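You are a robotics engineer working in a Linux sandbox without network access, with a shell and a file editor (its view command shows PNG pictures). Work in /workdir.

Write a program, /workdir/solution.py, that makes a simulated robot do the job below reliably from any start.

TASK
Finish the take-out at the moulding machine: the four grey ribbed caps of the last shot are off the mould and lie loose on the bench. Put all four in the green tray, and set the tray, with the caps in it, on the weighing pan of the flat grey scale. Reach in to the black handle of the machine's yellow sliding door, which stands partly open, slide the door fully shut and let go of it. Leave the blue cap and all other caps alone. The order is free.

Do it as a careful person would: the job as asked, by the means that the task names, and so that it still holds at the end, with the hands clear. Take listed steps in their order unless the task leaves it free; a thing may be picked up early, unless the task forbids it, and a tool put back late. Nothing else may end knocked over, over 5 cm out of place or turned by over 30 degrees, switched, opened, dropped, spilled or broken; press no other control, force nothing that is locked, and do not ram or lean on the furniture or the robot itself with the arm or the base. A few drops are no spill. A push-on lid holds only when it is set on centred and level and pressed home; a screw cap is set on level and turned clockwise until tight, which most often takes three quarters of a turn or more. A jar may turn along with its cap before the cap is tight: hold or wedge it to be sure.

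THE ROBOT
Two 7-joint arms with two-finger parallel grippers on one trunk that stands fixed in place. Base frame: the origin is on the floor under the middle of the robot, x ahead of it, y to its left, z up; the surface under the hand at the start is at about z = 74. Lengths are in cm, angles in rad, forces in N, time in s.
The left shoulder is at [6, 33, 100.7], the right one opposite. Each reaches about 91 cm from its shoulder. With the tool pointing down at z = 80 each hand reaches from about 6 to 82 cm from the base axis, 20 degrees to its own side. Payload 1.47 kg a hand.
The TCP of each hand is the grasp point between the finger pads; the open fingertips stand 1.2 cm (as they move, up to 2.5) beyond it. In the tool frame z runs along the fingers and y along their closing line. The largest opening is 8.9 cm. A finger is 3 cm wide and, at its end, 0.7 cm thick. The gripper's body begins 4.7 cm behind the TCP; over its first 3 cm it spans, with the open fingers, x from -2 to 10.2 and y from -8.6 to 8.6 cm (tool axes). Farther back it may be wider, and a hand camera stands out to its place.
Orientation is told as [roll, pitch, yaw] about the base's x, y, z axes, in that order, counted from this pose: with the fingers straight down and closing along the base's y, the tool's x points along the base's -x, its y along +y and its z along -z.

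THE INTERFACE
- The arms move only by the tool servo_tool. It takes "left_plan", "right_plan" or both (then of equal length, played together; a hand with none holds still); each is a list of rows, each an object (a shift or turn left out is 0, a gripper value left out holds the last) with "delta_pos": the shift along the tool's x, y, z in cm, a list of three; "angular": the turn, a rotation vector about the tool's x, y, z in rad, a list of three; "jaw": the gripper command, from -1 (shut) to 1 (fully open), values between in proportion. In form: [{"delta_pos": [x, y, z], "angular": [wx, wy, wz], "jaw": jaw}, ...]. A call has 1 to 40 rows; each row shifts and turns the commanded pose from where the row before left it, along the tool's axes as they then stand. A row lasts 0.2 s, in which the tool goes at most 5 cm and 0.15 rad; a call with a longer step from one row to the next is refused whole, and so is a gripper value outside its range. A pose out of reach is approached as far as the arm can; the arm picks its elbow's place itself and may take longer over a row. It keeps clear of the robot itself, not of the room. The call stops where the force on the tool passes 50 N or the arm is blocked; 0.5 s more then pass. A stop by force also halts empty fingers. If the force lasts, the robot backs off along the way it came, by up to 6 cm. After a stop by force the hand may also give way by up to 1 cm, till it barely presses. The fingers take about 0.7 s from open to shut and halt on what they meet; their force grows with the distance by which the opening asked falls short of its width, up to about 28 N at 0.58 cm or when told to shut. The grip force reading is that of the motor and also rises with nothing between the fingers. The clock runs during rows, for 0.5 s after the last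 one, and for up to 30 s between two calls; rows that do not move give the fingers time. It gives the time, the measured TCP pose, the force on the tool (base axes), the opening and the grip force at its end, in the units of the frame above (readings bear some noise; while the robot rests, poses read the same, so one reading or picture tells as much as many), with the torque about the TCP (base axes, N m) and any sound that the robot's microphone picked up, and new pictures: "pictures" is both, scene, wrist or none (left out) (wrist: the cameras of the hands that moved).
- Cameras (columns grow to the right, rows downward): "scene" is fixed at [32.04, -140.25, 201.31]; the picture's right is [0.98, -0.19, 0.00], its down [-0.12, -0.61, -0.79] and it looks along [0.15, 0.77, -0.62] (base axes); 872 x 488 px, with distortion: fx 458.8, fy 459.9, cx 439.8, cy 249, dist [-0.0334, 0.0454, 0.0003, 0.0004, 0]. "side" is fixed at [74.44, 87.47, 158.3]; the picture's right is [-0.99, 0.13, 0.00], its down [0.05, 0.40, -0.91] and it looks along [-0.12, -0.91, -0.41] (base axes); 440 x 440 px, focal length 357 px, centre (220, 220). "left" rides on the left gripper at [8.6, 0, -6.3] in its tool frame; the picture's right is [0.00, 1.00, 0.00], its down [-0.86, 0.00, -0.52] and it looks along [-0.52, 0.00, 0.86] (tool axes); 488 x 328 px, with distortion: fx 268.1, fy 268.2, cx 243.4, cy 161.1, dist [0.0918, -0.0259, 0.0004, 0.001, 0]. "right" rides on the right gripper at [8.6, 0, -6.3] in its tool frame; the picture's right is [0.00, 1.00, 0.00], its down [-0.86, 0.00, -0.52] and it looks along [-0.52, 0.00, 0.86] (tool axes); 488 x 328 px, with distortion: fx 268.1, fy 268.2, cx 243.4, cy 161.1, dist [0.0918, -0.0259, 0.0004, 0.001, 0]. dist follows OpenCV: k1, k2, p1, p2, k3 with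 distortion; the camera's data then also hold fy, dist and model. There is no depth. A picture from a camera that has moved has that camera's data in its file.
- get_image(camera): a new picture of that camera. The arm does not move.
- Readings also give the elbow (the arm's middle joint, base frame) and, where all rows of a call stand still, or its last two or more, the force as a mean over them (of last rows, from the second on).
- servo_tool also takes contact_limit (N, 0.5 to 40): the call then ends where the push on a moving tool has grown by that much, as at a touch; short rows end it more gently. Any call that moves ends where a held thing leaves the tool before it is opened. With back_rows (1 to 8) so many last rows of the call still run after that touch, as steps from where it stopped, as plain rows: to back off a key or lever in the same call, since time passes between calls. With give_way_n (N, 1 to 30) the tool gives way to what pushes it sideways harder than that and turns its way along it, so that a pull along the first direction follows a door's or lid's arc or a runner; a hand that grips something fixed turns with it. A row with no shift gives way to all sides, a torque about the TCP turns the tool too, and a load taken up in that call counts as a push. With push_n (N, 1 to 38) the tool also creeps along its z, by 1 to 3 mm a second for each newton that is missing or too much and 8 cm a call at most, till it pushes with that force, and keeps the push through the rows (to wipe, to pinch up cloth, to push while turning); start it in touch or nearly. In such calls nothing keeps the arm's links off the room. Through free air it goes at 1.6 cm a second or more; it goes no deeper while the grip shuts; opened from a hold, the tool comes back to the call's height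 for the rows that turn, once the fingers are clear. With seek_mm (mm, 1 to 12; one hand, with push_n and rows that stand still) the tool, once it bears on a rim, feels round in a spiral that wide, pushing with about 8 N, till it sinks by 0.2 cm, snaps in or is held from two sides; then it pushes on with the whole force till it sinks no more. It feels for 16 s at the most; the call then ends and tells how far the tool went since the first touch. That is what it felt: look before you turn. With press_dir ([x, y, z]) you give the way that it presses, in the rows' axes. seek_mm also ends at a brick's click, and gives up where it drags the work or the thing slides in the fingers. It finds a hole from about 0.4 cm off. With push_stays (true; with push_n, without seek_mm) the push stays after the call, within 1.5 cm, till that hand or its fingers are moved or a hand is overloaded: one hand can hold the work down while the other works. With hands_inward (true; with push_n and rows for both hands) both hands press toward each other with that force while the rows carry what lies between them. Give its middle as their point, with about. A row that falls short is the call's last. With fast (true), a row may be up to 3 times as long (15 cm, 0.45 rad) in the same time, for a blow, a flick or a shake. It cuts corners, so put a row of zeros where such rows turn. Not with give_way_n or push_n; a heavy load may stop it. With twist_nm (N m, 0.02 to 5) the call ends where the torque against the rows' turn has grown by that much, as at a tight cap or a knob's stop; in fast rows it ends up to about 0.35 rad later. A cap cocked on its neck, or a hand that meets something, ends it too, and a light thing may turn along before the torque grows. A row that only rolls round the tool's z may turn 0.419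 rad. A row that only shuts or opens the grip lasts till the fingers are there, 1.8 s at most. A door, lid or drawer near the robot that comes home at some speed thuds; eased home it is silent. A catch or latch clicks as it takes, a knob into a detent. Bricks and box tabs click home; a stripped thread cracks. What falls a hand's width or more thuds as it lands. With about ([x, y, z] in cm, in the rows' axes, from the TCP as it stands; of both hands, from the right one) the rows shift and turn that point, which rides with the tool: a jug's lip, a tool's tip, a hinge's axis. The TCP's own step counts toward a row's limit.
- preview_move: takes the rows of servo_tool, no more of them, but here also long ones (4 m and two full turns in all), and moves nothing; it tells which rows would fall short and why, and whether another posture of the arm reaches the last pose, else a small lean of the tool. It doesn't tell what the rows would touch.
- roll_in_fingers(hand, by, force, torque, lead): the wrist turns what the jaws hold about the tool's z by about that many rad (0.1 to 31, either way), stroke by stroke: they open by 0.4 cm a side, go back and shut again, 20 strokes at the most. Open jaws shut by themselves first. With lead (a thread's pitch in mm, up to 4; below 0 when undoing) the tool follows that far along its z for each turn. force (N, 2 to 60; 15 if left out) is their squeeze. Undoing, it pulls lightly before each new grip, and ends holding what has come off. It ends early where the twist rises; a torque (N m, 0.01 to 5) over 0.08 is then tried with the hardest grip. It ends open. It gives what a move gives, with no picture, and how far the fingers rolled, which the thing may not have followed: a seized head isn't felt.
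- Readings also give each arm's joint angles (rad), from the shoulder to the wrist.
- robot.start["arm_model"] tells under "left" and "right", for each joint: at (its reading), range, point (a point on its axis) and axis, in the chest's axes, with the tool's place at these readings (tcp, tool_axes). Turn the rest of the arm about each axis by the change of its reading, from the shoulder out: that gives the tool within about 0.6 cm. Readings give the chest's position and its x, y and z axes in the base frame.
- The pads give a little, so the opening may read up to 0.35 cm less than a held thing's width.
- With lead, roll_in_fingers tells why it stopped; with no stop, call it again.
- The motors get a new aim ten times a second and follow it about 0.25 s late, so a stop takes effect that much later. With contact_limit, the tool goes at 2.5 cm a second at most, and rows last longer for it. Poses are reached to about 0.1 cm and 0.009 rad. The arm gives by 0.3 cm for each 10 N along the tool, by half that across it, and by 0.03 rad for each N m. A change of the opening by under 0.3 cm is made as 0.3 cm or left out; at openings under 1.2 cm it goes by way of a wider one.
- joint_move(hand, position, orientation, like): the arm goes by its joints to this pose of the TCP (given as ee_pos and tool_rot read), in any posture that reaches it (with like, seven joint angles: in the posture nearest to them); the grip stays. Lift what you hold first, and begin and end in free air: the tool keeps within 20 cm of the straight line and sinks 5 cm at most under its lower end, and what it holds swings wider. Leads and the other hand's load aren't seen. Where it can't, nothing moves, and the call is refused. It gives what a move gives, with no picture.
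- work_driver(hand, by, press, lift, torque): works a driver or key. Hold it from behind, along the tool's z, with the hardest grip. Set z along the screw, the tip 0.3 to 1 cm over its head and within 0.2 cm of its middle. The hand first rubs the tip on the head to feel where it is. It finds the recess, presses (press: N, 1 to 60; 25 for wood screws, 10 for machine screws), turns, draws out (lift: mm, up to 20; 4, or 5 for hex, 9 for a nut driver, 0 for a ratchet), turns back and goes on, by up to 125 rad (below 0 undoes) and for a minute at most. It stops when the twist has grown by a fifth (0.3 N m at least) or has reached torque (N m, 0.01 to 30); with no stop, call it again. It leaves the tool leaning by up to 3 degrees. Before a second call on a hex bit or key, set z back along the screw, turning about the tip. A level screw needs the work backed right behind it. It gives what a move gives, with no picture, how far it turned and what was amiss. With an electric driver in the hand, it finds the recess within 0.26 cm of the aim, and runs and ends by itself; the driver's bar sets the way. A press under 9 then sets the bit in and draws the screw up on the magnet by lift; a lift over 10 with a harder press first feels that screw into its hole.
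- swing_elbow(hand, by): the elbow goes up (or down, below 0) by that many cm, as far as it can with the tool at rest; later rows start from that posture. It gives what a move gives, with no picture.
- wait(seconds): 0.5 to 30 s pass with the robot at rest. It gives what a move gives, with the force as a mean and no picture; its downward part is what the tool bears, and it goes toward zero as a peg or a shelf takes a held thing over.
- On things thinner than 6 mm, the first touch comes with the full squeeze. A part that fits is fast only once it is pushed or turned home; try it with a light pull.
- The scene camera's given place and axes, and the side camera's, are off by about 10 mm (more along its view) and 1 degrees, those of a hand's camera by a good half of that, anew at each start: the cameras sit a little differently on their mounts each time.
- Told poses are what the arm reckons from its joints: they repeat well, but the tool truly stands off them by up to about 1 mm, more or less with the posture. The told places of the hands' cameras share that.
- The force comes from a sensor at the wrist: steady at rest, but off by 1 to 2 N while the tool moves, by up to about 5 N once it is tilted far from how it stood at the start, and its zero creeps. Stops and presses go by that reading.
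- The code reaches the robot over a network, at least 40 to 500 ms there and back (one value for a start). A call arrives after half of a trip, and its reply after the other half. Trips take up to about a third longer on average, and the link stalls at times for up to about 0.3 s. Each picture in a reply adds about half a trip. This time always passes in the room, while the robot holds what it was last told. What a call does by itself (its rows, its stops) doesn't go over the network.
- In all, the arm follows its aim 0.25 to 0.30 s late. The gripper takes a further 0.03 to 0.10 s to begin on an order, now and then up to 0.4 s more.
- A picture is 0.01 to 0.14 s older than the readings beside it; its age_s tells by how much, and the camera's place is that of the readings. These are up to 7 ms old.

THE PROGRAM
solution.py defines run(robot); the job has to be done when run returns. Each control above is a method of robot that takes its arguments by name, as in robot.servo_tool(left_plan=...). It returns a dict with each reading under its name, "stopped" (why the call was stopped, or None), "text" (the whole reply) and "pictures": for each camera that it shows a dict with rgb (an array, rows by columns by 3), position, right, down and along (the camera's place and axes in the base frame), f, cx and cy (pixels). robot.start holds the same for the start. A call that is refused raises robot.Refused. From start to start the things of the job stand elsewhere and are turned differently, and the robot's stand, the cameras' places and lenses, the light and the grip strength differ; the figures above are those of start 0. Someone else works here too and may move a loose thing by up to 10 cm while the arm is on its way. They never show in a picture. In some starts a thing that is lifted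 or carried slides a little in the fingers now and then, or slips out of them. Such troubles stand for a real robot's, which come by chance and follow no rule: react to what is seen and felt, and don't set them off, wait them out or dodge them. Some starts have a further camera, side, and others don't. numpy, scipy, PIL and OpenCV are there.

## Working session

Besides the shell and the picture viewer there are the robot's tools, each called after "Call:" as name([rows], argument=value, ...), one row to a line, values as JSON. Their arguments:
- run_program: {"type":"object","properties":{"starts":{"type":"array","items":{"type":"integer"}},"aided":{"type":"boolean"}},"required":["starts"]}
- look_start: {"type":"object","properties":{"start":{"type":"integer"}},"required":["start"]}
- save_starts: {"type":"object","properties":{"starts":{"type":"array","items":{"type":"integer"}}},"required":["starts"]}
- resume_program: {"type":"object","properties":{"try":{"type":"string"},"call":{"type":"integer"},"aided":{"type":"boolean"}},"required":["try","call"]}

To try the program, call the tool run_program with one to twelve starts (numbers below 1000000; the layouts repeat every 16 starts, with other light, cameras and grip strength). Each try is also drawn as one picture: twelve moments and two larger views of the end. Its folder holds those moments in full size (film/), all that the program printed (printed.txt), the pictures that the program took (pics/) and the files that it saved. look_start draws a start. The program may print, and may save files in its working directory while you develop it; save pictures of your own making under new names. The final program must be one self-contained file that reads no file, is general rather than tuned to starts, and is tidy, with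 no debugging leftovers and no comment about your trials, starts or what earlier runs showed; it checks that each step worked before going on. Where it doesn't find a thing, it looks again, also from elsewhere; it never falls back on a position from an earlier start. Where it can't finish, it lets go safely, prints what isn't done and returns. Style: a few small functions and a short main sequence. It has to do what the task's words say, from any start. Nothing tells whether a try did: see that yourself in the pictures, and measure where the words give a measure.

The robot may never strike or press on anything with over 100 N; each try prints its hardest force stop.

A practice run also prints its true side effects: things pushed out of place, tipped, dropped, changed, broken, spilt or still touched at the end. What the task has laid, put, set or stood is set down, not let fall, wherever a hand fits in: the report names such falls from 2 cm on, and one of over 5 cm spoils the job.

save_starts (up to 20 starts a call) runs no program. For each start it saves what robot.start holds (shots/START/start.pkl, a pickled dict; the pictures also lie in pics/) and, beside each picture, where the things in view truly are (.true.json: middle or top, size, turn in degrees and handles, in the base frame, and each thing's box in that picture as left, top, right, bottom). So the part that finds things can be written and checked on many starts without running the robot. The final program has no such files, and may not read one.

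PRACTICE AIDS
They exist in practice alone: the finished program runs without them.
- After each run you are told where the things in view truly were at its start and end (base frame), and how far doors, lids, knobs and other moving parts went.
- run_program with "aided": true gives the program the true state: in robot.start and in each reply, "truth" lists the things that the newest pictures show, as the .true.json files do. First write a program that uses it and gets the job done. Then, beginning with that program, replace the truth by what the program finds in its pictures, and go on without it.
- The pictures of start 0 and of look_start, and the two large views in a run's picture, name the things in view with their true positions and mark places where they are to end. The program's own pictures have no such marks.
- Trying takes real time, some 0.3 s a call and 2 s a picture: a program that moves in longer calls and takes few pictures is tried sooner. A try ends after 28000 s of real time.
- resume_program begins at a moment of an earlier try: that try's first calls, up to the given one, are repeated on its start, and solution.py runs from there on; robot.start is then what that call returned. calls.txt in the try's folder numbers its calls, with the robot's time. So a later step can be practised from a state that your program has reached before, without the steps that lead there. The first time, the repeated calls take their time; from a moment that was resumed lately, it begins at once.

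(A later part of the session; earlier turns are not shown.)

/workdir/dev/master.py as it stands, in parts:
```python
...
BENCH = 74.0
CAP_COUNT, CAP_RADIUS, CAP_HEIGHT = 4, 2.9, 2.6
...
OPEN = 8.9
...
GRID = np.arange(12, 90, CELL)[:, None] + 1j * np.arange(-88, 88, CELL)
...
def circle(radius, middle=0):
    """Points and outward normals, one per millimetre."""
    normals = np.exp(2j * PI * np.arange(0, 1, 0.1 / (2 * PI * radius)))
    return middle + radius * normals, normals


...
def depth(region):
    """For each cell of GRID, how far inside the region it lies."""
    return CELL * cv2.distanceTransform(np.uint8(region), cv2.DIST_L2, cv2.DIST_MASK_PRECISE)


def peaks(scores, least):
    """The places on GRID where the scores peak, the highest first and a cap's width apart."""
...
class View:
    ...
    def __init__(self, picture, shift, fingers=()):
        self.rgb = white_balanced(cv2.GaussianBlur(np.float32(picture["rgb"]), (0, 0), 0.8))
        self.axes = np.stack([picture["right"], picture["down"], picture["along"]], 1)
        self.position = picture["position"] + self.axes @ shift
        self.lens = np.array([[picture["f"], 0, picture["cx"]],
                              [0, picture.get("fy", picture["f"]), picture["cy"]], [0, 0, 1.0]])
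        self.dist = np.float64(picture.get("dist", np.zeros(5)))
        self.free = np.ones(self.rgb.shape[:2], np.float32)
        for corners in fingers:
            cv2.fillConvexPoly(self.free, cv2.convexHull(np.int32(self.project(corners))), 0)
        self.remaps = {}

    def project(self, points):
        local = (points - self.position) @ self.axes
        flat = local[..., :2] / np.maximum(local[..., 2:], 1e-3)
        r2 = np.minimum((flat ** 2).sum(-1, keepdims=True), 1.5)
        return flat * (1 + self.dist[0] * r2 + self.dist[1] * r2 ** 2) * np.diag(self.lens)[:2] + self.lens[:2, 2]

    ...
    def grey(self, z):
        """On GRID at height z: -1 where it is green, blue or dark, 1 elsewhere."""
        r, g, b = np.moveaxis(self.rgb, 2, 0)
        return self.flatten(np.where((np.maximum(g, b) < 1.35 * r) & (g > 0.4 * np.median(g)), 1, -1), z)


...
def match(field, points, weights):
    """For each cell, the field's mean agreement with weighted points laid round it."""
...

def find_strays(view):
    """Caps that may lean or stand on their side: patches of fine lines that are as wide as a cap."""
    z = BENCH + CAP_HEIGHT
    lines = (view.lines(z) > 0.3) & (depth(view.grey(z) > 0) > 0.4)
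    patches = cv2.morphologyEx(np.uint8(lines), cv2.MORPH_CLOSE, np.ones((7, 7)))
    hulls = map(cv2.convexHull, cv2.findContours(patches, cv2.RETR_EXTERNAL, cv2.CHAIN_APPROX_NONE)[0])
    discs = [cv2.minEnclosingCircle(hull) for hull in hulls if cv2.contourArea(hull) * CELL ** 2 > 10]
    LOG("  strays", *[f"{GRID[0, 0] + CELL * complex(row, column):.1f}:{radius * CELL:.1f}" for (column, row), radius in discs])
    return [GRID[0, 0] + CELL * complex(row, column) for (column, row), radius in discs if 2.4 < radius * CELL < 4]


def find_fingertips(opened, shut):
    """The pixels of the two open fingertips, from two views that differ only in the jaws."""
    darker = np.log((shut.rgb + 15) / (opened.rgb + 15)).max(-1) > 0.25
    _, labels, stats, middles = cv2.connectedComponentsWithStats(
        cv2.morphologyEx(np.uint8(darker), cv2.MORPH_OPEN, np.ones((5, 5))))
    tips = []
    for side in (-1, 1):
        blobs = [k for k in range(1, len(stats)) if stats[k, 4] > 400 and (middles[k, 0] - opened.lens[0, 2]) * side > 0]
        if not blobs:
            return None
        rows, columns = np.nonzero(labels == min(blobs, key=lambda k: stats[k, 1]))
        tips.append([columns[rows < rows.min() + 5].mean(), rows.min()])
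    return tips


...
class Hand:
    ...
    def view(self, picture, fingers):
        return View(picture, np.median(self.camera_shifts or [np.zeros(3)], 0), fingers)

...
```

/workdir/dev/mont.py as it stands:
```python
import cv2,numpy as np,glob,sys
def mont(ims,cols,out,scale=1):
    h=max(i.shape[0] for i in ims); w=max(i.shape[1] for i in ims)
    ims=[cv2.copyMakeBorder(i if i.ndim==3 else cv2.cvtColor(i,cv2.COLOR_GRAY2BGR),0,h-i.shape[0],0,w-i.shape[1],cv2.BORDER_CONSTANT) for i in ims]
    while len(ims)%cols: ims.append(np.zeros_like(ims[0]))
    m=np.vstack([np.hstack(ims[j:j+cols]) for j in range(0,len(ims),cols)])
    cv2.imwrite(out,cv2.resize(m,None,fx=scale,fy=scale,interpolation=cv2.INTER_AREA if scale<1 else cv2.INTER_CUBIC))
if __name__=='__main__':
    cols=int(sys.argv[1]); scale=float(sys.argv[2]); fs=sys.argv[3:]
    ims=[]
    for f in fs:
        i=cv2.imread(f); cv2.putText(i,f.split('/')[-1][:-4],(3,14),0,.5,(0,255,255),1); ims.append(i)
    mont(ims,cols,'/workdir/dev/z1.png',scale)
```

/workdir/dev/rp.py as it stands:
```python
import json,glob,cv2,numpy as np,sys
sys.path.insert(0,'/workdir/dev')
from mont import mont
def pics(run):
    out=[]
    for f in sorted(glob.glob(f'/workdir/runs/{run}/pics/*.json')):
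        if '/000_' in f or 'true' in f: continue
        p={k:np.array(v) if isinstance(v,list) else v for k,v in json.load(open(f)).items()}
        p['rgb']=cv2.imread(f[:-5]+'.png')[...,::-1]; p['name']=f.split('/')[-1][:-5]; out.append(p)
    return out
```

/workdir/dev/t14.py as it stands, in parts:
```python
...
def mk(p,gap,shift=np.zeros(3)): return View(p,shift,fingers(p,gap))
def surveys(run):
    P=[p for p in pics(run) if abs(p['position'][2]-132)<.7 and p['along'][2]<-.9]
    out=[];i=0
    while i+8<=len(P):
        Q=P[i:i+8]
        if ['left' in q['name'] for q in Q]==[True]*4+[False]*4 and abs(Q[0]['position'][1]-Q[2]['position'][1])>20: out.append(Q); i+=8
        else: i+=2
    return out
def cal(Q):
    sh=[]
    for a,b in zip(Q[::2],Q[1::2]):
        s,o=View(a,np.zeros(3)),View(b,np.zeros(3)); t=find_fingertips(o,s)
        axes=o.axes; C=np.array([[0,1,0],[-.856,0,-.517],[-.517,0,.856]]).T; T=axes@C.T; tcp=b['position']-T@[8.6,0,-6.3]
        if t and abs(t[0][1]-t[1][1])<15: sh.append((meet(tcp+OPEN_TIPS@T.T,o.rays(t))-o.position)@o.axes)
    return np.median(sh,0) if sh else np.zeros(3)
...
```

Call:
run_program(starts=[500,501,502,503,504,505])

```text
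start 500: the program ran to its end; ended at 425 s after 247 calls; force stops 0; side effects: ring gauge was pushed out of place; picture: runs/019_start500/film.png
truly, at the start (base frame, cm): moulded cap from the upper near mould core middle [21.0, -17.7, 75.3], turned 162.0 degrees; green cap tray middle [49.0, -20.0, 75.7], turned -90.0 degrees; moulded cap from the upper far mould core middle [31.0, -29.9, 75.3], turned -116.0 degrees; moulded cap from the lower near mould core middle [29.4, -18.6, 75.3], turned 172.0 degrees; moulded cap from the lower far mould core middle [25.7, -50.9, 75.3], turned -52.0 degrees; bench scale pan top [52.8, -52.0, 75.8], turned -90.0 degrees; yellow safety door middle [95.6, 28.6, 151.0], slid to 20.0 (shut 0.0, open 82.0)
truly, at the end (base frame, cm): moulded cap from the upper near mould core middle [50.3, -59.6, 77.5], turned 146.0 degrees; green cap tray middle [54.8, -52.1, 77.5], turned -90.0 degrees; moulded cap from the upper far mould core middle [58.2, -45.6, 77.5], turned -11.0 degrees; moulded cap from the lower near mould core middle [58.2, -57.5, 77.5], turned 137.0 degrees; moulded cap from the lower far mould core middle [50.0, -44.5, 77.5], turned 18.0 degrees; bench scale pan top [52.8, -52.0, 75.8], turned -90.0 degrees; yellow safety door middle [95.6, 8.6, 151.0], slid to -0.0 (shut 0.0, open 82.0)
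truly, parts that move: yellow safety door slides from 0 (shut) to 820 (open) mm: 200 at the start, 0 to 200 on the way, -0 at the end; mould open key slides from 0 (shut) to 2 (open) mm: -0 at the start, -0 to -0 on the way, -0 at the end; nozzle in key slides from 0 (shut) to 2 (open) mm: -0 at the start, -0 to -0 on the way, -0 at the end; semi-auto key slides from 0 (shut) to 2 (open) mm: -0 at the start, -0 to -0 on the way, -0 at the end; lube key slides from 0 (shut) to 2 (open) mm: -0 at the start, -0 to -0 on the way, -0 at the end; cycle start key slides from 0 (shut) to 2 (open) mm: -0 at the start, -0 to -0 on the way, -0 at the end; temperature minus key slides from 0 (shut) to 2 (open) mm: -0 at the start, -0 to -0 on the way, -0 at the end; dose minus key slides from 0 (shut) to 2 (open) mm: -0 at the start, -0 to -0 on the way, -0 at the end
bring_cap: slipped (injected)
bring_cap: the place in the tray is not free
bring_cap: slipped (injected)
clear_bench: not all caps are in the tray yet

start 501: the program ran to its end; ended at 512 s after 286 calls; force stops 0; side effects: ring gauge was pushed out of place; picture: runs/019_start501/film.png
truly, at the start (base frame, cm): moulded cap from the upper near mould core middle [30.7, 55.0, 75.3], turned -48.0 degrees; green cap tray middle [50.8, 28.3, 75.7], turned 84.0 degrees; moulded cap from the upper far mould core middle [28.1, 38.8, 75.3], turned 46.0 degrees; moulded cap from the lower near mould core middle [26.7, 28.9, 75.3], turned -126.0 degrees; moulded cap from the lower far mould core middle [35.0, -1.2, 75.3], turned 81.0 degrees; bench scale pan top [52.8, 3.0, 75.8], turned -90.0 degrees; yellow safety door middle [95.6, 83.6, 151.0], slid to 20.0 (shut 0.0, open 82.0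)
truly, at the end (base frame, cm): moulded cap from the upper near mould core middle [59.4, 8.1, 77.5], turned -151.0 degrees; green cap tray middle [54.4, 1.3, 77.5], turned 83.0 degrees; moulded cap from the upper far mould core middle [57.6, -6.8, 77.5], turned 5.0 degrees; moulded cap from the lower near mould core middle [48.2, -5.5, 77.5], turned -115.0 degrees; moulded cap from the lower far mould core middle [49.9, 9.2, 77.5], turned 136.0 degrees; bench scale pan top [52.8, 1.3, 75.8], turned -97.0 degrees; yellow safety door middle [95.6, 63.6, 151.0], slid to -0.0 (shut 0.0, open 82.0)
truly, parts that move: yellow safety door slides from 0 (shut) to 820 (open) mm: 200 at the start, -0 to 200 on the way, -0 at the end; cycle start key slides from 0 (shut) to 2 (open) mm: -0 at the start, -0 to -0 on the way, -0 at the end; emergency stop button slides from 0 (shut) to 6 (open) mm: 0 at the start, 0 to 0 on the way, 0 at the end; power off button slides from 0 (shut) to 3 (open) mm: -0 at the start, -0 to -0 on the way, -0 at the end; ejector retract key slides from 0 (shut) to 2 (open) mm: -0 at the start, -0 to -0 on the way, -0 at the end; slow jog key slides from 0 (shut) to 2 (open) mm: -0 at the start, -0 to -0 on the way, -0 at the end; motor key slides from 0 (shut) to 2 (open) mm: -0 at the start, -0 to -0 on the way, -0 at the end; air blow key slides from 0 (shut) to 2 (open) mm: -0 at the start, -0 to -0 on the way, -0 at the end
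bring_cap: slipped (injected)
bring_cap: the place in the tray is not free
bring_cap: slipped (injected)
bring_stray: no cap lies where one has slipped out
bring_stray: no cap lies where one has slipped out
clear_bench: not all caps are in the tray yet
bring_stray: no cap lies where one has slipped out
bring_stray: no cap lies where one has slipped out
clear_bench: not all caps are in the tray yet

start 502: the program ran to its end; ended at 1131 s after 538 calls; force stops 0; side effects: cap tray doesn't lie flat; picture: runs/019_start502/film.png
truly, at the start (base frame, cm): moulded cap from the upper near mould core middle [27.7, 49.7, 75.3], turned -15.0 degrees; green cap tray middle [49.0, 35.0, 75.7], turned -90.0 degrees; moulded cap from the upper far mould core middle [28.6, 13.9, 75.3], turned -111.0 degrees; moulded cap from the lower near mould core middle [34.5, -3.7, 75.3], turned 64.0 degrees; moulded cap from the lower far mould core middle [21.4, 3.8, 75.3], turned 55.0 degrees; bench scale pan top [52.8, 3.0, 75.8], turned -90.0 degrees; yellow safety door middle [95.6, 83.6, 151.0], slid to 20.0 (shut 0.0, open 82.0)
truly, at the end (base frame, cm): moulded cap from the upper near mould core middle [59.4, -4.3, 77.8], turned 149.0 degrees; green cap tray middle [54.8, 2.9, 79.3], turned -90.0 degrees; moulded cap from the upper far mould core middle [59.5, 10.4, 80.2], turned -42.0 degrees; moulded cap from the lower near mould core middle [50.5, 10.2, 80.7], turned 122.0 degrees; moulded cap from the lower far mould core middle [51.4, 10.0, 77.1], turned 81.0 degrees; bench scale pan top [52.8, 3.0, 75.8], turned -90.0 degrees; yellow safety door middle [95.6, 63.6, 151.0], slid to 0.0 (shut 0.0, open 82.0)
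truly, parts that move: yellow safety door slides from 0 (shut) to 820 (open) mm: 200 at the start, -0 to 200 on the way, 0 at the end; emergency stop button slides from 0 (shut) to 6 (open) mm: 0 at the start, 0 to 0 on the way, 0 at the end; mould open key slides from 0 (shut) to 2 (open) mm: -0 at the start, -0 to -0 on the way, -0 at the end; nozzle in key slides from 0 (shut) to 2 (open) mm: -0 at the start, -0 to -0 on the way, -0 at the end; semi-auto key slides from 0 (shut) to 2 (open) mm: -0 at the start, -0 to -0 on the way, -0 at the end; lube key slides from 0 (shut) to 2 (open) mm: -0 at the start, -0 to -0 on the way, -0 at the end; cycle start key slides from 0 (shut) to 2 (open) mm: -0 at the start, -0 to -0 on the way, -0 at the end; temperature minus key slides from 0 (shut) to 2 (open) mm: -0 at the start, -0 to -0 on the way, -0 at the end
bring_cap: slipped (injected)
bring_cap: slipped (injected)
bring_stray: no cap lies where one has slipped out
clear_bench: not all caps are in the tray yet
bring_stray: no cap lies where one has slipped out
bring_stray: no cap lies where one has slipped out
clear_bench: not all caps are in the tray yet
bring_cap: the cap is not where it was seen
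bring_stray: no cap lies where one has slipped out
bring_stray: no cap lies where one has slipped out
clear_bench: not all caps are in the tray yet
bring_stray: no cap lies where one has slipped out
bring_stray: no cap lies where one has slipped out
clear_bench: not all caps are in the tray yet
bring_stray: no cap lies where one has slipped out
bring_stray: no cap lies where one has slipped out
clear_bench: not all caps are in the tray yet
bring_cap: the cap is not where it was seen
bring_stray: no cap lies where one has slipped out
bring_stray: no cap lies where one has slipped out
clear_bench: the tray is not yet on the pan with all caps
bring_stray: no cap lies where one has slipped out
bring_stray: no cap lies where one has slipped out
clear_bench: the tray is not yet on the pan with all caps
bring_stray: no cap lies where one has slipped out
bring_stray: no cap lies where one has slipped out
clear_bench: the tray is not yet on the pan with all caps
bring_stray: no cap lies where one has slipped out
bring_stray: no cap lies where one has slipped out
clear_bench: the tray is not yet on the pan with all caps
Not done: the tray with all four caps is not known to be on the pan.

start 503: the program ran to its end; ended at 505 s after 261 calls; force stops 0; side effects: none; picture: runs/019_start503/film.png
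truly, at the start (base frame, cm): moulded cap from the upper near mould core middle [32.7, -10.9, 75.3], turned 7.0 degrees; green cap tray middle [63.8, -0.3, 75.7], turned -53.0 degrees; moulded cap from the upper far mould core middle [26.3, -28.5, 75.3], turned 145.0 degrees; moulded cap from the lower near mould core middle [23.2, -45.8, 75.3], turned -164.0 degrees; moulded cap from the lower far mould core middle [41.2, -35.5, 75.3], turned -35.0 degrees; bench scale pan top [52.8, -52.0, 75.8], turned -90.0 degrees; yellow safety door middle [95.6, 28.6, 151.0], slid to 20.0 (shut 0.0, open 82.0)
truly, at the end (base frame, cm): moulded cap from the upper near mould core middle [58.5, -44.6, 77.5], turned 88.0 degrees; green cap tray middle [54.2, -52.4, 77.5], turned -90.0 degrees; moulded cap from the upper far mould core middle [47.0, -58.7, 77.5], turned 150.0 degrees; moulded cap from the lower near mould core middle [49.5, -44.7, 77.5], turned -123.0 degrees; moulded cap from the lower far mould core middle [57.9, -58.9, 77.5], turned -130.0 degrees; bench scale pan top [52.8, -52.0, 75.8], turned -90.0 degrees; yellow safety door middle [95.6, 8.6, 151.0], slid to 0.0 (shut 0.0, open 82.0)
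truly, parts that move: yellow safety door slides from 0 (shut) to 820 (open) mm: 200 at the start, 0 to 200 on the way, 0 at the end; dose minus key slides from 0 (shut) to 2 (open) mm: -0 at the start, -0 to -0 on the way, -0 at the end; temp page key slides from 0 (shut) to 2 (open) mm: -0 at the start, -0 to -0 on the way, -0 at the end; emergency stop button slides from 0 (shut) to 6 (open) mm: 0 at the start, 0 to 0 on the way, 0 at the end; power off button slides from 0 (shut) to 3 (open) mm: -0 at the start, -0 to -0 on the way, -0 at the end; power on button slides from 0 (shut) to 3 (open) mm: -0 at the start, -0 to -0 on the way, -0 at the end; mould open key slides from 0 (shut) to 2 (open) mm: -0 at the start, -0 to -0 on the way, -0 at the end; nozzle in key slides from 0 (shut) to 2 (open) mm: -0 at the start, -0 to -0 on the way, -0 at the end
bring_cap: slipped (injected)
bring_cap: the place in the tray is not free
bring_cap: slipped (injected)
bring_stray: no cap lies where one has slipped out
bring_stray: no cap lies where one has slipped out
clear_bench: not all caps are in the tray yet
bring_cap: the cap is not where it was seen

start 504: the program ran to its end; ended at 911 s after 551 calls; force stops 0; side effects: cap tray doesn't lie flat; picture: runs/019_start504/film.png
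truly, at the start (base frame, cm): moulded cap from the upper near mould core middle [26.6, 48.8, 75.3], turned 161.0 degrees; green cap tray middle [51.4, 40.2, 75.7], turned -105.0 degrees; moulded cap from the upper far mould core middle [23.0, 26.8, 75.3], turned 168.0 degrees; moulded cap from the lower near mould core middle [26.4, 17.1, 75.3], turned -49.0 degrees; moulded cap from the lower far mould core middle [21.4, -11.6, 75.3], turned -102.0 degrees; bench scale pan top [52.8, 3.0, 75.8], turned -90.0 degrees; yellow safety door middle [95.6, 83.6, 151.0], slid to 20.0 (shut 0.0, open 82.0)
truly, at the end (base frame, cm): moulded cap from the upper near mould core middle [50.7, -10.8, 78.0], turned 90.0 degrees; green cap tray middle [54.6, 0.6, 79.3], turned -90.0 degrees; moulded cap from the upper far mould core middle [59.3, -9.6, 76.6], turned -155.0 degrees; moulded cap from the lower near mould core middle [50.2, -4.9, 77.9], turned 22.0 degrees; moulded cap from the lower far mould core middle [55.3, 6.6, 77.1], turned 44.0 degrees; bench scale pan top [52.8, 3.0, 75.8], turned -90.0 degrees; yellow safety door middle [95.6, 63.6, 151.0], slid to 0.0 (shut 0.0, open 82.0)
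truly, parts that move: yellow safety door slides from 0 (shut) to 820 (open) mm: 200 at the start, -0 to 200 on the way, 0 at the end; mould open key slides from 0 (shut) to 2 (open) mm: -0 at the start, -0 to -0 on the way, -0 at the end; nozzle in key slides from 0 (shut) to 2 (open) mm: -0 at the start, -0 to -0 on the way, -0 at the end; semi-auto key slides from 0 (shut) to 2 (open) mm: -0 at the start, -0 to -0 on the way, -0 at the end; lube key slides from 0 (shut) to 2 (open) mm: -0 at the start, -0 to -0 on the way, -0 at the end; cycle start key slides from 0 (shut) to 2 (open) mm: -0 at the start, -0 to -0 on the way, -0 at the end; temperature minus key slides from 0 (shut) to 2 (open) mm: -0 at the start, -0 to -0 on the way, -0 at the end; dose minus key slides from 0 (shut) to 2 (open) mm: -0 at the start, -0 to -0 on the way, -0 at the end
bring_cap: slipped (injected)
bring_cap: slipped (injected)
clear_bench: not all caps are in the tray yet
bring_stray: no cap lies where one has slipped out
clear_bench: not all caps are in the tray yet
bring_stray: no cap lies where one has slipped out
bring_stray: no cap lies where one has slipped out
clear_bench: not all caps are in the tray yet
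bring_stray: no cap lies where one has slipped out
bring_stray: no cap lies where one has slipped out
clear_bench: not all caps are in the tray yet
bring_stray: no cap lies where one has slipped out
bring_stray: no cap lies where one has slipped out
clear_bench: not all caps are in the tray yet
bring_stray: no cap lies where one has slipped out
bring_stray: no cap lies where one has slipped out
clear_bench: the tray is not yet on the pan with all caps
bring_stray: no cap lies where one has slipped out
bring_stray: no cap lies where one has slipped out
clear_bench: the tray is not yet on the pan with all caps
bring_stray: no cap lies where one has slipped out
bring_stray: no cap lies where one has slipped out
clear_bench: the tray is not yet on the pan with all caps
bring_stray: no cap lies where one has slipped out
bring_stray: no cap lies where one has slipped out
clear_bench: the tray is not yet on the pan with all caps
Not done: the tray with all four caps is not known to be on the pan.

start 505: the program ran to its end; ended at 1143 s after 668 calls; force stops 0; side effects: none; picture: runs/019_start505/film.png
truly, at the start (base frame, cm): moulded cap from the upper near mould core middle [36.4, 58.4, 75.3], turned -147.0 degrees; green cap tray middle [51.2, 32.8, 75.7], turned -97.0 degrees; moulded cap from the upper far mould core middle [23.5, 47.1, 75.3], turned -12.0 degrees; moulded cap from the lower near mould core middle [22.2, 0.1, 75.3], turned -111.0 degrees; moulded cap from the lower far mould core middle [29.3, 19.2, 75.3], turned -14.0 degrees; bench scale pan top [52.8, 3.0, 75.8], turned -90.0 degrees; yellow safety door middle [95.6, 83.6, 151.0], slid to 20.0 (shut 0.0, open 82.0)
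truly, at the end (base frame, cm): moulded cap from the upper near mould core middle [47.6, 33.3, 76.9], turned 169.0 degrees; green cap tray middle [54.8, 3.4, 77.5], turned -90.0 degrees; moulded cap from the upper far mould core middle [57.9, -3.5, 77.5], turned -17.0 degrees; moulded cap from the lower near mould core middle [58.8, 11.4, 77.5], turned 49.0 degrees; moulded cap from the lower far mould core middle [48.6, -3.5, 77.5], turned -24.0 degrees; bench scale pan top [52.8, 3.0, 75.8], turned -90.0 degrees; yellow safety door middle [95.6, 63.6, 151.0], slid to -0.0 (shut 0.0, open 82.0)
truly, parts that move: yellow safety door slides from 0 (shut) to 820 (open) mm: 200 at the start, -0 to 200 on the way, -0 at the end; mould open key slides from 0 (shut) to 2 (open) mm: -0 at the start, -0 to -0 on the way, -0 at the end; nozzle in key slides from 0 (shut) to 2 (open) mm: -0 at the start, -0 to -0 on the way, -0 at the end; semi-auto key slides from 0 (shut) to 2 (open) mm: -0 at the start, -0 to -0 on the way, -0 at the end; lube key slides from 0 (shut) to 2 (open) mm: -0 at the start, -0 to -0 on the way, -0 at the end; temperature minus key slides from 0 (shut) to 2 (open) mm: -0 at the start, -0 to -0 on the way, -0 at the end; dose minus key slides from 0 (shut) to 2 (open) mm: -0 at the start, -0 to -0 on the way, -0 at the end; speed page key slides from 0 (shut) to 2 (open) mm: -0 at the start, -0 to -0 on the way, -0 at the end
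bring_cap: slipped (injected)
bring_cap: slipped (injected)
bring_stray: the place in the tray is not free
bring_stray: no cap lies where one has slipped out
clear_bench: not all caps are in the tray yet
bring_cap: the cap is not where it was seen
bring_cap: the cap is not where it was seen
bring_stray: no cap lies where one has slipped out
clear_bench: not all caps are in the tray yet
bring_cap: the cap is not where it was seen
bring_stray: no cap lies where one has slipped out
clear_bench: not all caps are in the tray yet
bring_cap: the cap is not where it was seen
bring_stray: no cap lies where one has slipped out
bring_stray: no cap lies where one has slipped out
clear_bench: not all caps are in the tray yet
bring_cap: the cap is not where it was seen
bring_stray: no cap lies where one has slipped out
bring_stray: no cap lies where one has slipped out
clear_bench: not all caps are in the tray yet
bring_cap: the cap is not where it was seen
bring_stray: no cap lies where one has slipped out
bring_stray: no cap lies where one has slipped out
clear_bench: the tray is not yet on the pan with all caps
bring_cap: the cap is not where it was seen
bring_stray: no cap lies where one has slipped out
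bring_stray: no cap lies where one has slipped out
clear_bench: the scale is not where it was seen
bring_stray: no cap lies where one has slipped out
bring_stray: no cap lies where one has slipped out
clear_bench: the tray is not yet on the pan with all caps
bring_stray: no cap lies where one has slipped out
bring_stray: no cap lies where one has slipped out
clear_bench: the scale is not where it was seen
Not done: the tray with all four caps is not known to be on the pan.
```

```bash
cd /workdir && for s in 500 501 503; do echo == $s; grep -v "^      " runs/019_start$s/log.txt | grep -v "75.8$\|^  gap\|^door\|^handle" | cut -c1-150 | head -32; done
```

```text
== 500
  tray 0.84 (49-20j) 89.0 74.0
  scale 0.79 (51-51.8j) 0.0
  peaks 31.8-30.6j:0.74 26.6-49.0j:0.73 30.0-18.0j:0.68 22.0-19.0j:0.68
  peaks 31.2-29.8j:0.75 26.0-50.2j:0.73 29.8-18.4j:0.69 22.0-16.2j:0.67
survey (51-51.8j) [31.2-29.8j 26. -50.2j 29.8-18.4j 22. -16.2j]
  tray 0.96 (49-19.8j) 90.0 74.0
  in tray []
cap (31.2-29.8j) right 0.1 [3.3 0. ] [ 44.5 -12.3  77.    3.7   0. ]
  peaks 31.0-29.8j:0.53
INJECT drop on wall 0.2 [ 38.4 -20.1  81.    3.5  -0. ]
SETBACK bring_cap: slipped (injected)
  tray 0.94 (49-19.8j) 90.0 74.0
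  in tray []
cap (26-50.2j) right 0.1 [2.5 0. ] [ 44.5 -12.3  77.    3.7   0. ]
  peaks 25.8-50.8j:0.54
  tray 0.94 (49-19.8j) 90.0 74.0
  in tray [7.6+4.6j]
cap (29.8-18.4j) right 0.1 [3.5 0. ] [ 53.5 -12.3  77.    3.7   0. ]
  peaks 21.2-17.6j:0.51 28.8-18.4j:0.38
SETBACK bring_cap: the place in the tray is not free
  tray 0.54 (65.4-21j) 64.5 74.0
  tray 0.93 (66-21j) 64.5 74.0
  in tray [7.5+5.1j]
cap (22-16.2j) right 0.2 [4.7 0. ] [ 58.7 -25.8  77.    3.3   0. ]
  peaks 21.0-17.8j:0.50 29.0-18.2j:0.42
INJECT drop on wall 0.6 [ 52.  -24.6  80.6   3.5  -0. ]
SETBACK bring_cap: slipped (injected)
  tray 0.93 (67.2-21.2j) 69.5 74.0
  in tray [7.6+4.8j]
  strays 54.8-13.9j:3.4 51.7-24.6j:3.1 52.3-43.9j:9.4
  strays 54.8-14.1j:3.6 51.6-24.6j:3.1 52.1-44.0j:9.6
cap (51.6-24.6j) right 2.3 [2.7 0. ] [ 60.4 -26.6  77.    3.3   0. ]
== 501
  tray 0.89 (50.2+28j) 84.0 74.0
  scale 0.67 (50.6+2.8j) 0.0
  peaks 30.6+54.6j:0.76 27.0+28.2j:0.65 28.4+37.6j:0.60 35.0-1.8j:0.52
  peaks 30.2+54.8j:0.79 26.4+28.8j:0.66 28.0+38.4j:0.60 34.6-1.4j:0.54
survey (50.6+2.8j) [30.2+54.8j 26.4+28.8j 28. +38.4j 34.6 -1.4j]
  tray 0.96 (50.4+28.2j) 84.0 74.0
  in tray []
cap (30.2+54.8j) left 0.1 [3.9 0. ] [45.1 21.2 77.   2.5  0. ]
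  peaks 30.6+54.8j:0.56
INJECT drop on wall 0.9 [39.7 34.1 81.1  3.   0. ]
SETBACK bring_cap: slipped (injected)
  tray 0.95 (50.4+28.2j) 84.0 74.0
  in tray []
cap (26.4+28.8j) left 0.6 [2.3 0. ] [45.1 21.2 77.   2.5  0. ]
  peaks 26.6+28.8j:0.52
  tray 0.95 (50.4+28.2j) 84.0 74.0
  in tray [-7.5+4.8j]
cap (28+38.4j) left 0.1 [3.3 0. ] [54.1 20.3 77.   2.5  0. ]
  peaks 28.0+38.8j:0.57
SETBACK bring_cap: the place in the tray is not free
  tray 0.52 (67.8+22.4j) 83.0 74.0
  tray 0.96 (68.6+22.4j) 83.0 74.0
  in tray [-7.5+5.3j]
cap (34.6-1.4j) left 1.8 [2.9 0. ] [71.2 14.5 77.   2.3  0. ]
  peaks 35.0-1.2j:0.55
INJECT drop on wall 0.9 [57.   8.4 81.   2.5 -0. ]
SETBACK bring_cap: slipped (injected)
  tray 0.96 (68.6+22.4j) 83.0 74.0
  in tray [-7.5+5.3j]
  strays 61.3+0.8j:7.1 51.3+8.1j:8.2 42.8+1.7j:4.3
SETBACK bring_stray: no cap lies where one has slipped out
  tray 0.96 (68.6+22.4j) 83.0 74.0
== 503
  tray 0.71 (63-0.2j) 124.0 74.0
  scale 0.83 (50.4-51.8j) 0.0
  peaks 32.6-11.0j:0.83 26.4-29.2j:0.76 23.4-44.4j:0.65 40.8-35.8j:0.56
  peaks 32.2-10.8j:0.85 25.8-28.8j:0.75 22.8-45.4j:0.66 40.4-35.6j:0.57
survey (50.4-51.8j) [32.2-10.8j 25.8-28.8j 22.8-45.4j 40.4-35.6j]
  tray 0.96 (63.2-0.2j) 127.0 74.0
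  in tray []
cap (32.2-10.8j) right 0.2 [3.9 0. ] [64.1 -8.9 77.   3.3  0. ]
  peaks 32.6-11.0j:0.63
INJECT drop on wall 0.4 [56.5 -9.5 81.1  3.4  0. ]
SETBACK bring_cap: slipped (injected)
  tray 0.95 (63.2-0.2j) 127.0 74.0
  in tray []
cap (25.8-28.8j) right 0.7 [3.3 0. ] [64.1 -8.9 77.   3.3  0. ]
  peaks 26.2-28.6j:0.60
SETBACK bring_cap: the place in the tray is not free
  tray 0.96 (64.8+1.2j) 128.5 74.0
  in tray []
cap (22.8-45.4j) right 0.5 [2.5 0. ] [56.6  4.3 77.   3.9  0. ]
  peaks 23.2-45.6j:0.54
  tray 0.95 (64.8+1.4j) 128.5 74.0
  in tray [7.6+4.7j]
cap (40.4-35.6j) right 0.5 [3.1 0. ] [65.9 -7.3 77.   3.3  0. ]
  peaks 41.0-35.4j:0.57
INJECT drop on wall 1.6 [ 60.8 -13.1  81.    3.3  -0. ]
SETBACK bring_cap: slipped (injected)
  tray 0.95 (64.8+1.4j) 128.5 74.0
  in tray [7.6+4.7j]
  strays 70.8-22.8j:5.2 56.6+4.4j:2.6 57.1-12.7j:6.7
SETBACK bring_stray: no cap lies where one has slipped out
  tray 0.95 (64.8+1.2j) 128.5 74.0
  in tray [7.7+4.6j]
```

```bash
cd /workdir && cat > dev/t26.py <<'E'
from rp import *
ims=[]
for run in sys.argv[2:]:
    L=[p for p in pics(run) if (abs(p['position'][2]-117)<.5 or abs(p['position'][2]-102)<.5) and p['along'][2]<-.95]
    n=int(sys.argv[1])
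    row=[]
    for p in L[1:n+1]:
        im=cv2.resize(p['rgb'][...,::-1],None,fx=.66,fy=.66,interpolation=cv2.INTER_AREA); cv2.putText(im,run[-3:]+' '+p['name'],(2,12),0,.45,(0,255,255),1); row.append(im)
    ims.append(np.hstack(row+[0*row[0]]*(n-len(row))))
cv2.imwrite('/workdir/dev/z1.png',np.vstack(ims))
E
cd dev && python3 t26.py 6 019_start500 019_start501 019_start502 019_start503 019_start504 019_start505
```

```text
(no output)
```

View /workdir/dev/z1.png

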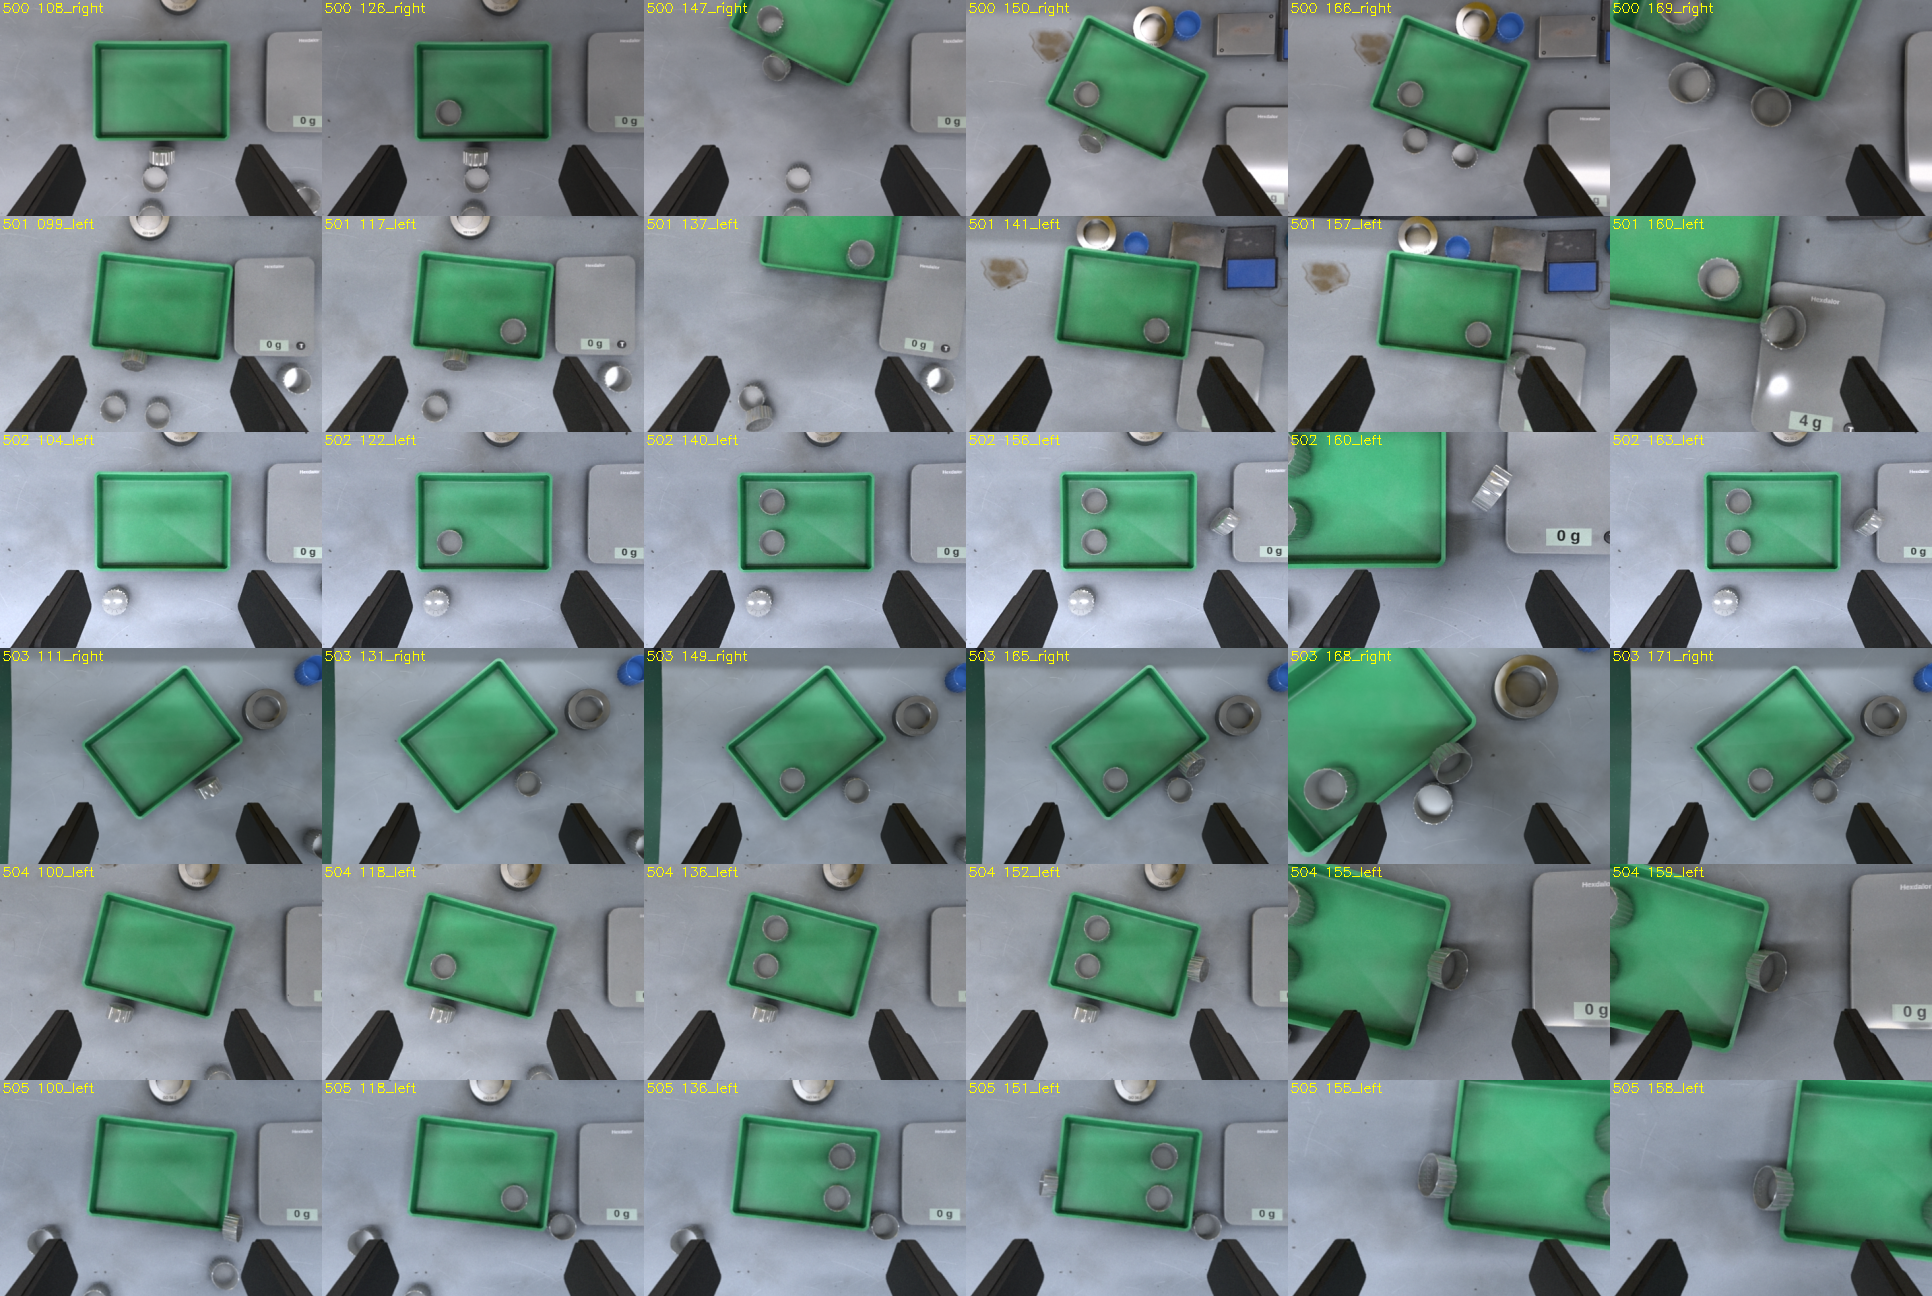

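```bash
cd /workdir && for s in 504 505; do echo == $s; awk '/strays/{f=1} f' runs/019_start$s/log.txt | grep -v "75.8$\|^  gap\|  err " | sed 's/\[[^]]*\] \[[^]]*\] *$//' | cut -c1-170 | head -42; done
```

```text
== 504
  strays 48.8+23.8j:3.4 52.7+8.3j:9.9 42.1+5.9j:3.4
       243.3 left [44.69 23.76 92.17  3.14  0.54] 8.8 
       244.4 left [44.69 23.76 92.17  3.14  0.54] 8.8 
  strays 56.2+7.5j:7.4 48.9+23.9j:3.7 42.5+5.2j:3.4
cap (48.9+23.9j) left 0.8 
       246.3 left [44.69 23.76 92.17  3.14  0.54] 8.2 
       248.3 left [48.89 23.9  83.16  2.9   0.  ] 8.2 
       253.4 left [4.890e+01 2.386e+01 7.683e+01 2.900e+00 1.000e-02] 8.2 
         left 0.15
       259.1 left [4.892e+01 2.390e+01 7.690e+01 2.900e+00 1.000e-02] 2.88 
       261.3 left [54.07 31.75 80.92  2.9   0.  ] 2.88 
       265.3 left [54.14 31.85 76.86  2.9   0.  ] 2.88 [0.6, 0.1, -0.2] [ 0.7  0.5 -0.7  2.2  0.5  0.6 -0.6] stopped in row 17 (left hand): the force on the tool changed 
         left 0.88
       266.3 left [54.14 31.85 76.86  2.9   0.  ] 4.47 
       268.2 left [54.15 31.75 91.96  2.9  -0.  ] 4.47 
       270.9 left [ 44.49  40.15 107.17   3.14   0.54] 4.47 
       272.0 left [ 44.49  40.17 107.17   3.14   0.54] 4.47 
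       273.3 left [ 44.49  40.17 107.17   3.14   0.54] 8.85 
  tray 0.93 (56.2+47.4j) 77.0 74.0
       275.3 left [ 49.09  47.41 107.12   3.14   0.54] 8.85 
       276.4 left [ 49.06  47.39 107.22   3.14   0.55] 8.85 
  tray 0.93 (56.2+47.6j) 77.0 74.0
  in tray [7.4-4.6j 7.5+4.j ]
       279.9 left [38.01 48.54 92.16  3.14  0.54] 8.85 
       281.0 left [38.01 48.54 92.16  3.14  0.54] 8.85 
  strays 53.1+30.3j:3.3 39.5+48.8j:3.2
       282.2 left [35.47 48.82 92.15  3.14  0.54] 8.85 
       283.3 left [35.5  48.81 92.16  3.14  0.54] 8.85 
  strays 39.1+48.9j:3.2
cap (39.1+48.9j) left 0.1 
       285.9 left [35.4  48.76 92.16  3.14  0.54] 8.15 
       288.4 left [39.15 48.97 83.23  3.5   0.  ] 8.15 
       293.4 left [39.13 48.97 76.61  3.5   0.  ] 8.15 
         left -0.07
       295.2 left [39.2  48.98 76.6   3.5   0.  ] 6.08 
       297.9 left [50.08 41.33 81.    3.5   0.  ] 6.08 
       301.6 left [50.1  41.32 76.98  3.5   0.  ] 6.08 [0.0, -0.1, 0.7] [-1.1  0.4  0.9  2.3 -0.6  0.6  0.6] stopped in row 16 (left hand): the force on the tool changed 
         left 1.0
       302.7 left [50.09 41.32 76.97  3.5   0.  ] 7.65 
       304.6 left [50.06 41.3  92.    3.5   0.  ] 7.65 
       306.5 left [ 49.07  47.58 107.22   3.14   0.55] 7.65 
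       307.6 left [ 49.1   47.55 107.14   3.14   0.55] 7.65 
== 505
  strays 49.1+49.7j:3.2
       249.6 left [45.   49.74 92.2   3.14  0.54] 8.84 
       250.9 left [44.99 49.73 92.18  3.14  0.54] 8.8 
  strays 49.1+49.6j:3.4
cap (49.1+49.6j) left 2.5 
       253.0 left [44.99 49.73 92.18  3.14  0.54] 8.21 
       255.3 left [49.09 49.56 83.06  3.1  -0.  ] 8.21 
       260.4 left [49.12 49.62 76.8   3.1   0.  ] 8.21 
         left 0.12
       266.2 left [49.2  49.63 77.    3.1   0.  ] 2.88 
       268.9 left [ 5.641e+01  3.942e+01  8.076e+01  3.100e+00 -1.000e-02] 2.88 
       271.6 left [5.648e+01 3.931e+01 7.877e+01 3.100e+00 1.000e-02] 2.88 [0.5, -0.2, 1.4] [-0.6  0.4  0.5  2.1 -0.3  0.7  0. ] stopped in row 10 (left hand): the force 
         left 2.79
       274.1 left [ 4.896e+01  4.960e+01  8.110e+01  3.100e+00 -2.000e-02] 2.88 
SETBACK bring_stray: the place in the tray is not free
       278.0 left [ 4.922e+01  4.958e+01  7.699e+01  3.100e+00 -1.000e-02] 2.88 [-0.1, -0.7, 0.6] [-0.8  0.4  0.4  2.3 -0.2  0.6 -0.2] stopped in row 16 (left hand): the 
         left 0.99
       279.2 left [ 4.916e+01  4.952e+01  7.699e+01  3.100e+00 -1.000e-02] 4.52 
       281.2 left [ 4.908e+01  4.955e+01  9.204e+01  3.110e+00 -1.000e-02] 4.52 
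       283.2 left [ 44.09  32.36 107.16   3.15   0.55] 4.52 
       284.4 left [ 44.12  32.39 107.17   3.14   0.54] 4.52 
       285.7 left [ 44.12  32.39 107.16   3.14   0.54] 8.87 
  tray 0.92 (52.6+33.6j) 88.0 74.0
  in tray [-8.+4.5j -8.-4.5j]
       288.3 left [36.02 19.27 92.13  3.14  0.55] 8.87 
       289.5 left [36.04 19.29 92.14  3.14  0.54] 8.87 
  strays 39.7+9.0j:9.6
SETBACK bring_stray: no cap lies where one has slipped out
       291.5 left [ 45.51  33.72 107.19   3.14   0.55] 8.87 
       292.8 left [ 45.53  33.59 107.15   3.14   0.55] 8.87 
  tray 0.92 (52.6+33.6j) 88.5 74.0
  in tray [-7.9+4.6j -7.9-4.6j]
SETBACK clear_bench: not all caps are in the tray yet
       295.8 left [ 35.18  51.37 122.16   3.14   0.55] 8.87 
       297.0 left [ 35.17  51.37 122.15   3.14   0.55] 8.87 
       298.6 left [ 35.17  51.37 122.15   3.14   0.55] 0.0 
       300.5 left [ 35.17  51.37 122.15   3.14   0.55] 8.84 
       303.1 left [ 35.17  18.32 122.16   3.14   0.55] 8.84 
       304.3 left [ 35.21  18.37 122.12   3.14   0.55] 8.84 
       305.8 left [ 35.21  18.37 122.13   3.14   0.55] 0.0 
       307.7 left [ 35.21  18.37 122.13   3.14   0.55] 8.87 
       310.2 left [ 38.91  48.07 122.15   3.14   0.54] 8.87 
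```

```bash
cd /workdir/dev && python3 - <<'E'
s=open('master.py').read()
def rep(a,b,n=1):
    global s
    assert s.count(a)==n,(a,s.count(a))
    s=s.replace(a,b)
i=s.index('def find_strays(view):'); j=s.index('def find_fingertips')
s=s[:i]+'''def find_strays(view):
    """Caps that may lean or stand on their side: patches of fine lines that are no wider than a cap."""
    z = BENCH + CAP_HEIGHT
    lines = np.uint8((view.lines(z) > 0.3) & (depth(view.grey(z) > 0) > 0.4))
    patches = cv2.morphologyEx(lines, cv2.MORPH_CLOSE, np.ones((7, 7)))
    disc = GRID[abs(GRID - GRID[50, 50]) < 4.8] - GRID[50, 50]
    return peaks(match(patches, disc, np.clip(3.4 - abs(disc), -0.4, 0.4) / 0.2), 0.17)


'''+s[j:]
open('master.py','w').write(s)
E
cat > t24.py <<'E'
from t14 import *
ims=[]
for run in sys.argv[1:]:
    Q=surveys(run)[0]; sh={'left':cal(Q[:4]),'right':cal(Q[4:])}
    L=[p for p in pics(run) if abs(p['position'][2]-102)<.5 and p['along'][2]<-.95]
    K=[]
    for p in L:
        if all(np.linalg.norm(p['position']-q['position'])>3 for q in K): K.append(p)
    for p in K[:4]:
        r=[]; v=mk(p,OPEN,sh[p['name'].split('_')[1]]); master.LOG=lambda *a: r.extend(a[1:])
        im=p['rgb'][...,::-1].copy()
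        for c,t in zip(find_strays(v),r):
            u=v.project(np.array([c.real,c.imag,BENCH+2.6])); cv2.circle(im,tuple(np.int32(u)),3,(0,0,255),-1); cv2.circle(im,tuple(np.int32(u)),34,(0,0,255),1); cv2.putText(im,t.split(':')[1],tuple(np.int32(u)+[5,-36]),0,.7,(0,255,255),2)
        cv2.putText(im,run[-3:],(3,18),0,.7,(255,255,0),2)
        ims.append(cv2.resize(im,None,fx=.66,fy=.66,interpolation=cv2.INTER_AREA))
while len(ims)%6: ims.append(0*ims[0])
cv2.imwrite('z1.png',np.vstack([np.hstack(ims[k:k+6]) for k in range(0,len(ims),6)]))
E
python3 t24.py 018_start402 018_start408 019_start50{0,1,2,3,4,5}
```

```text
(no output)
```

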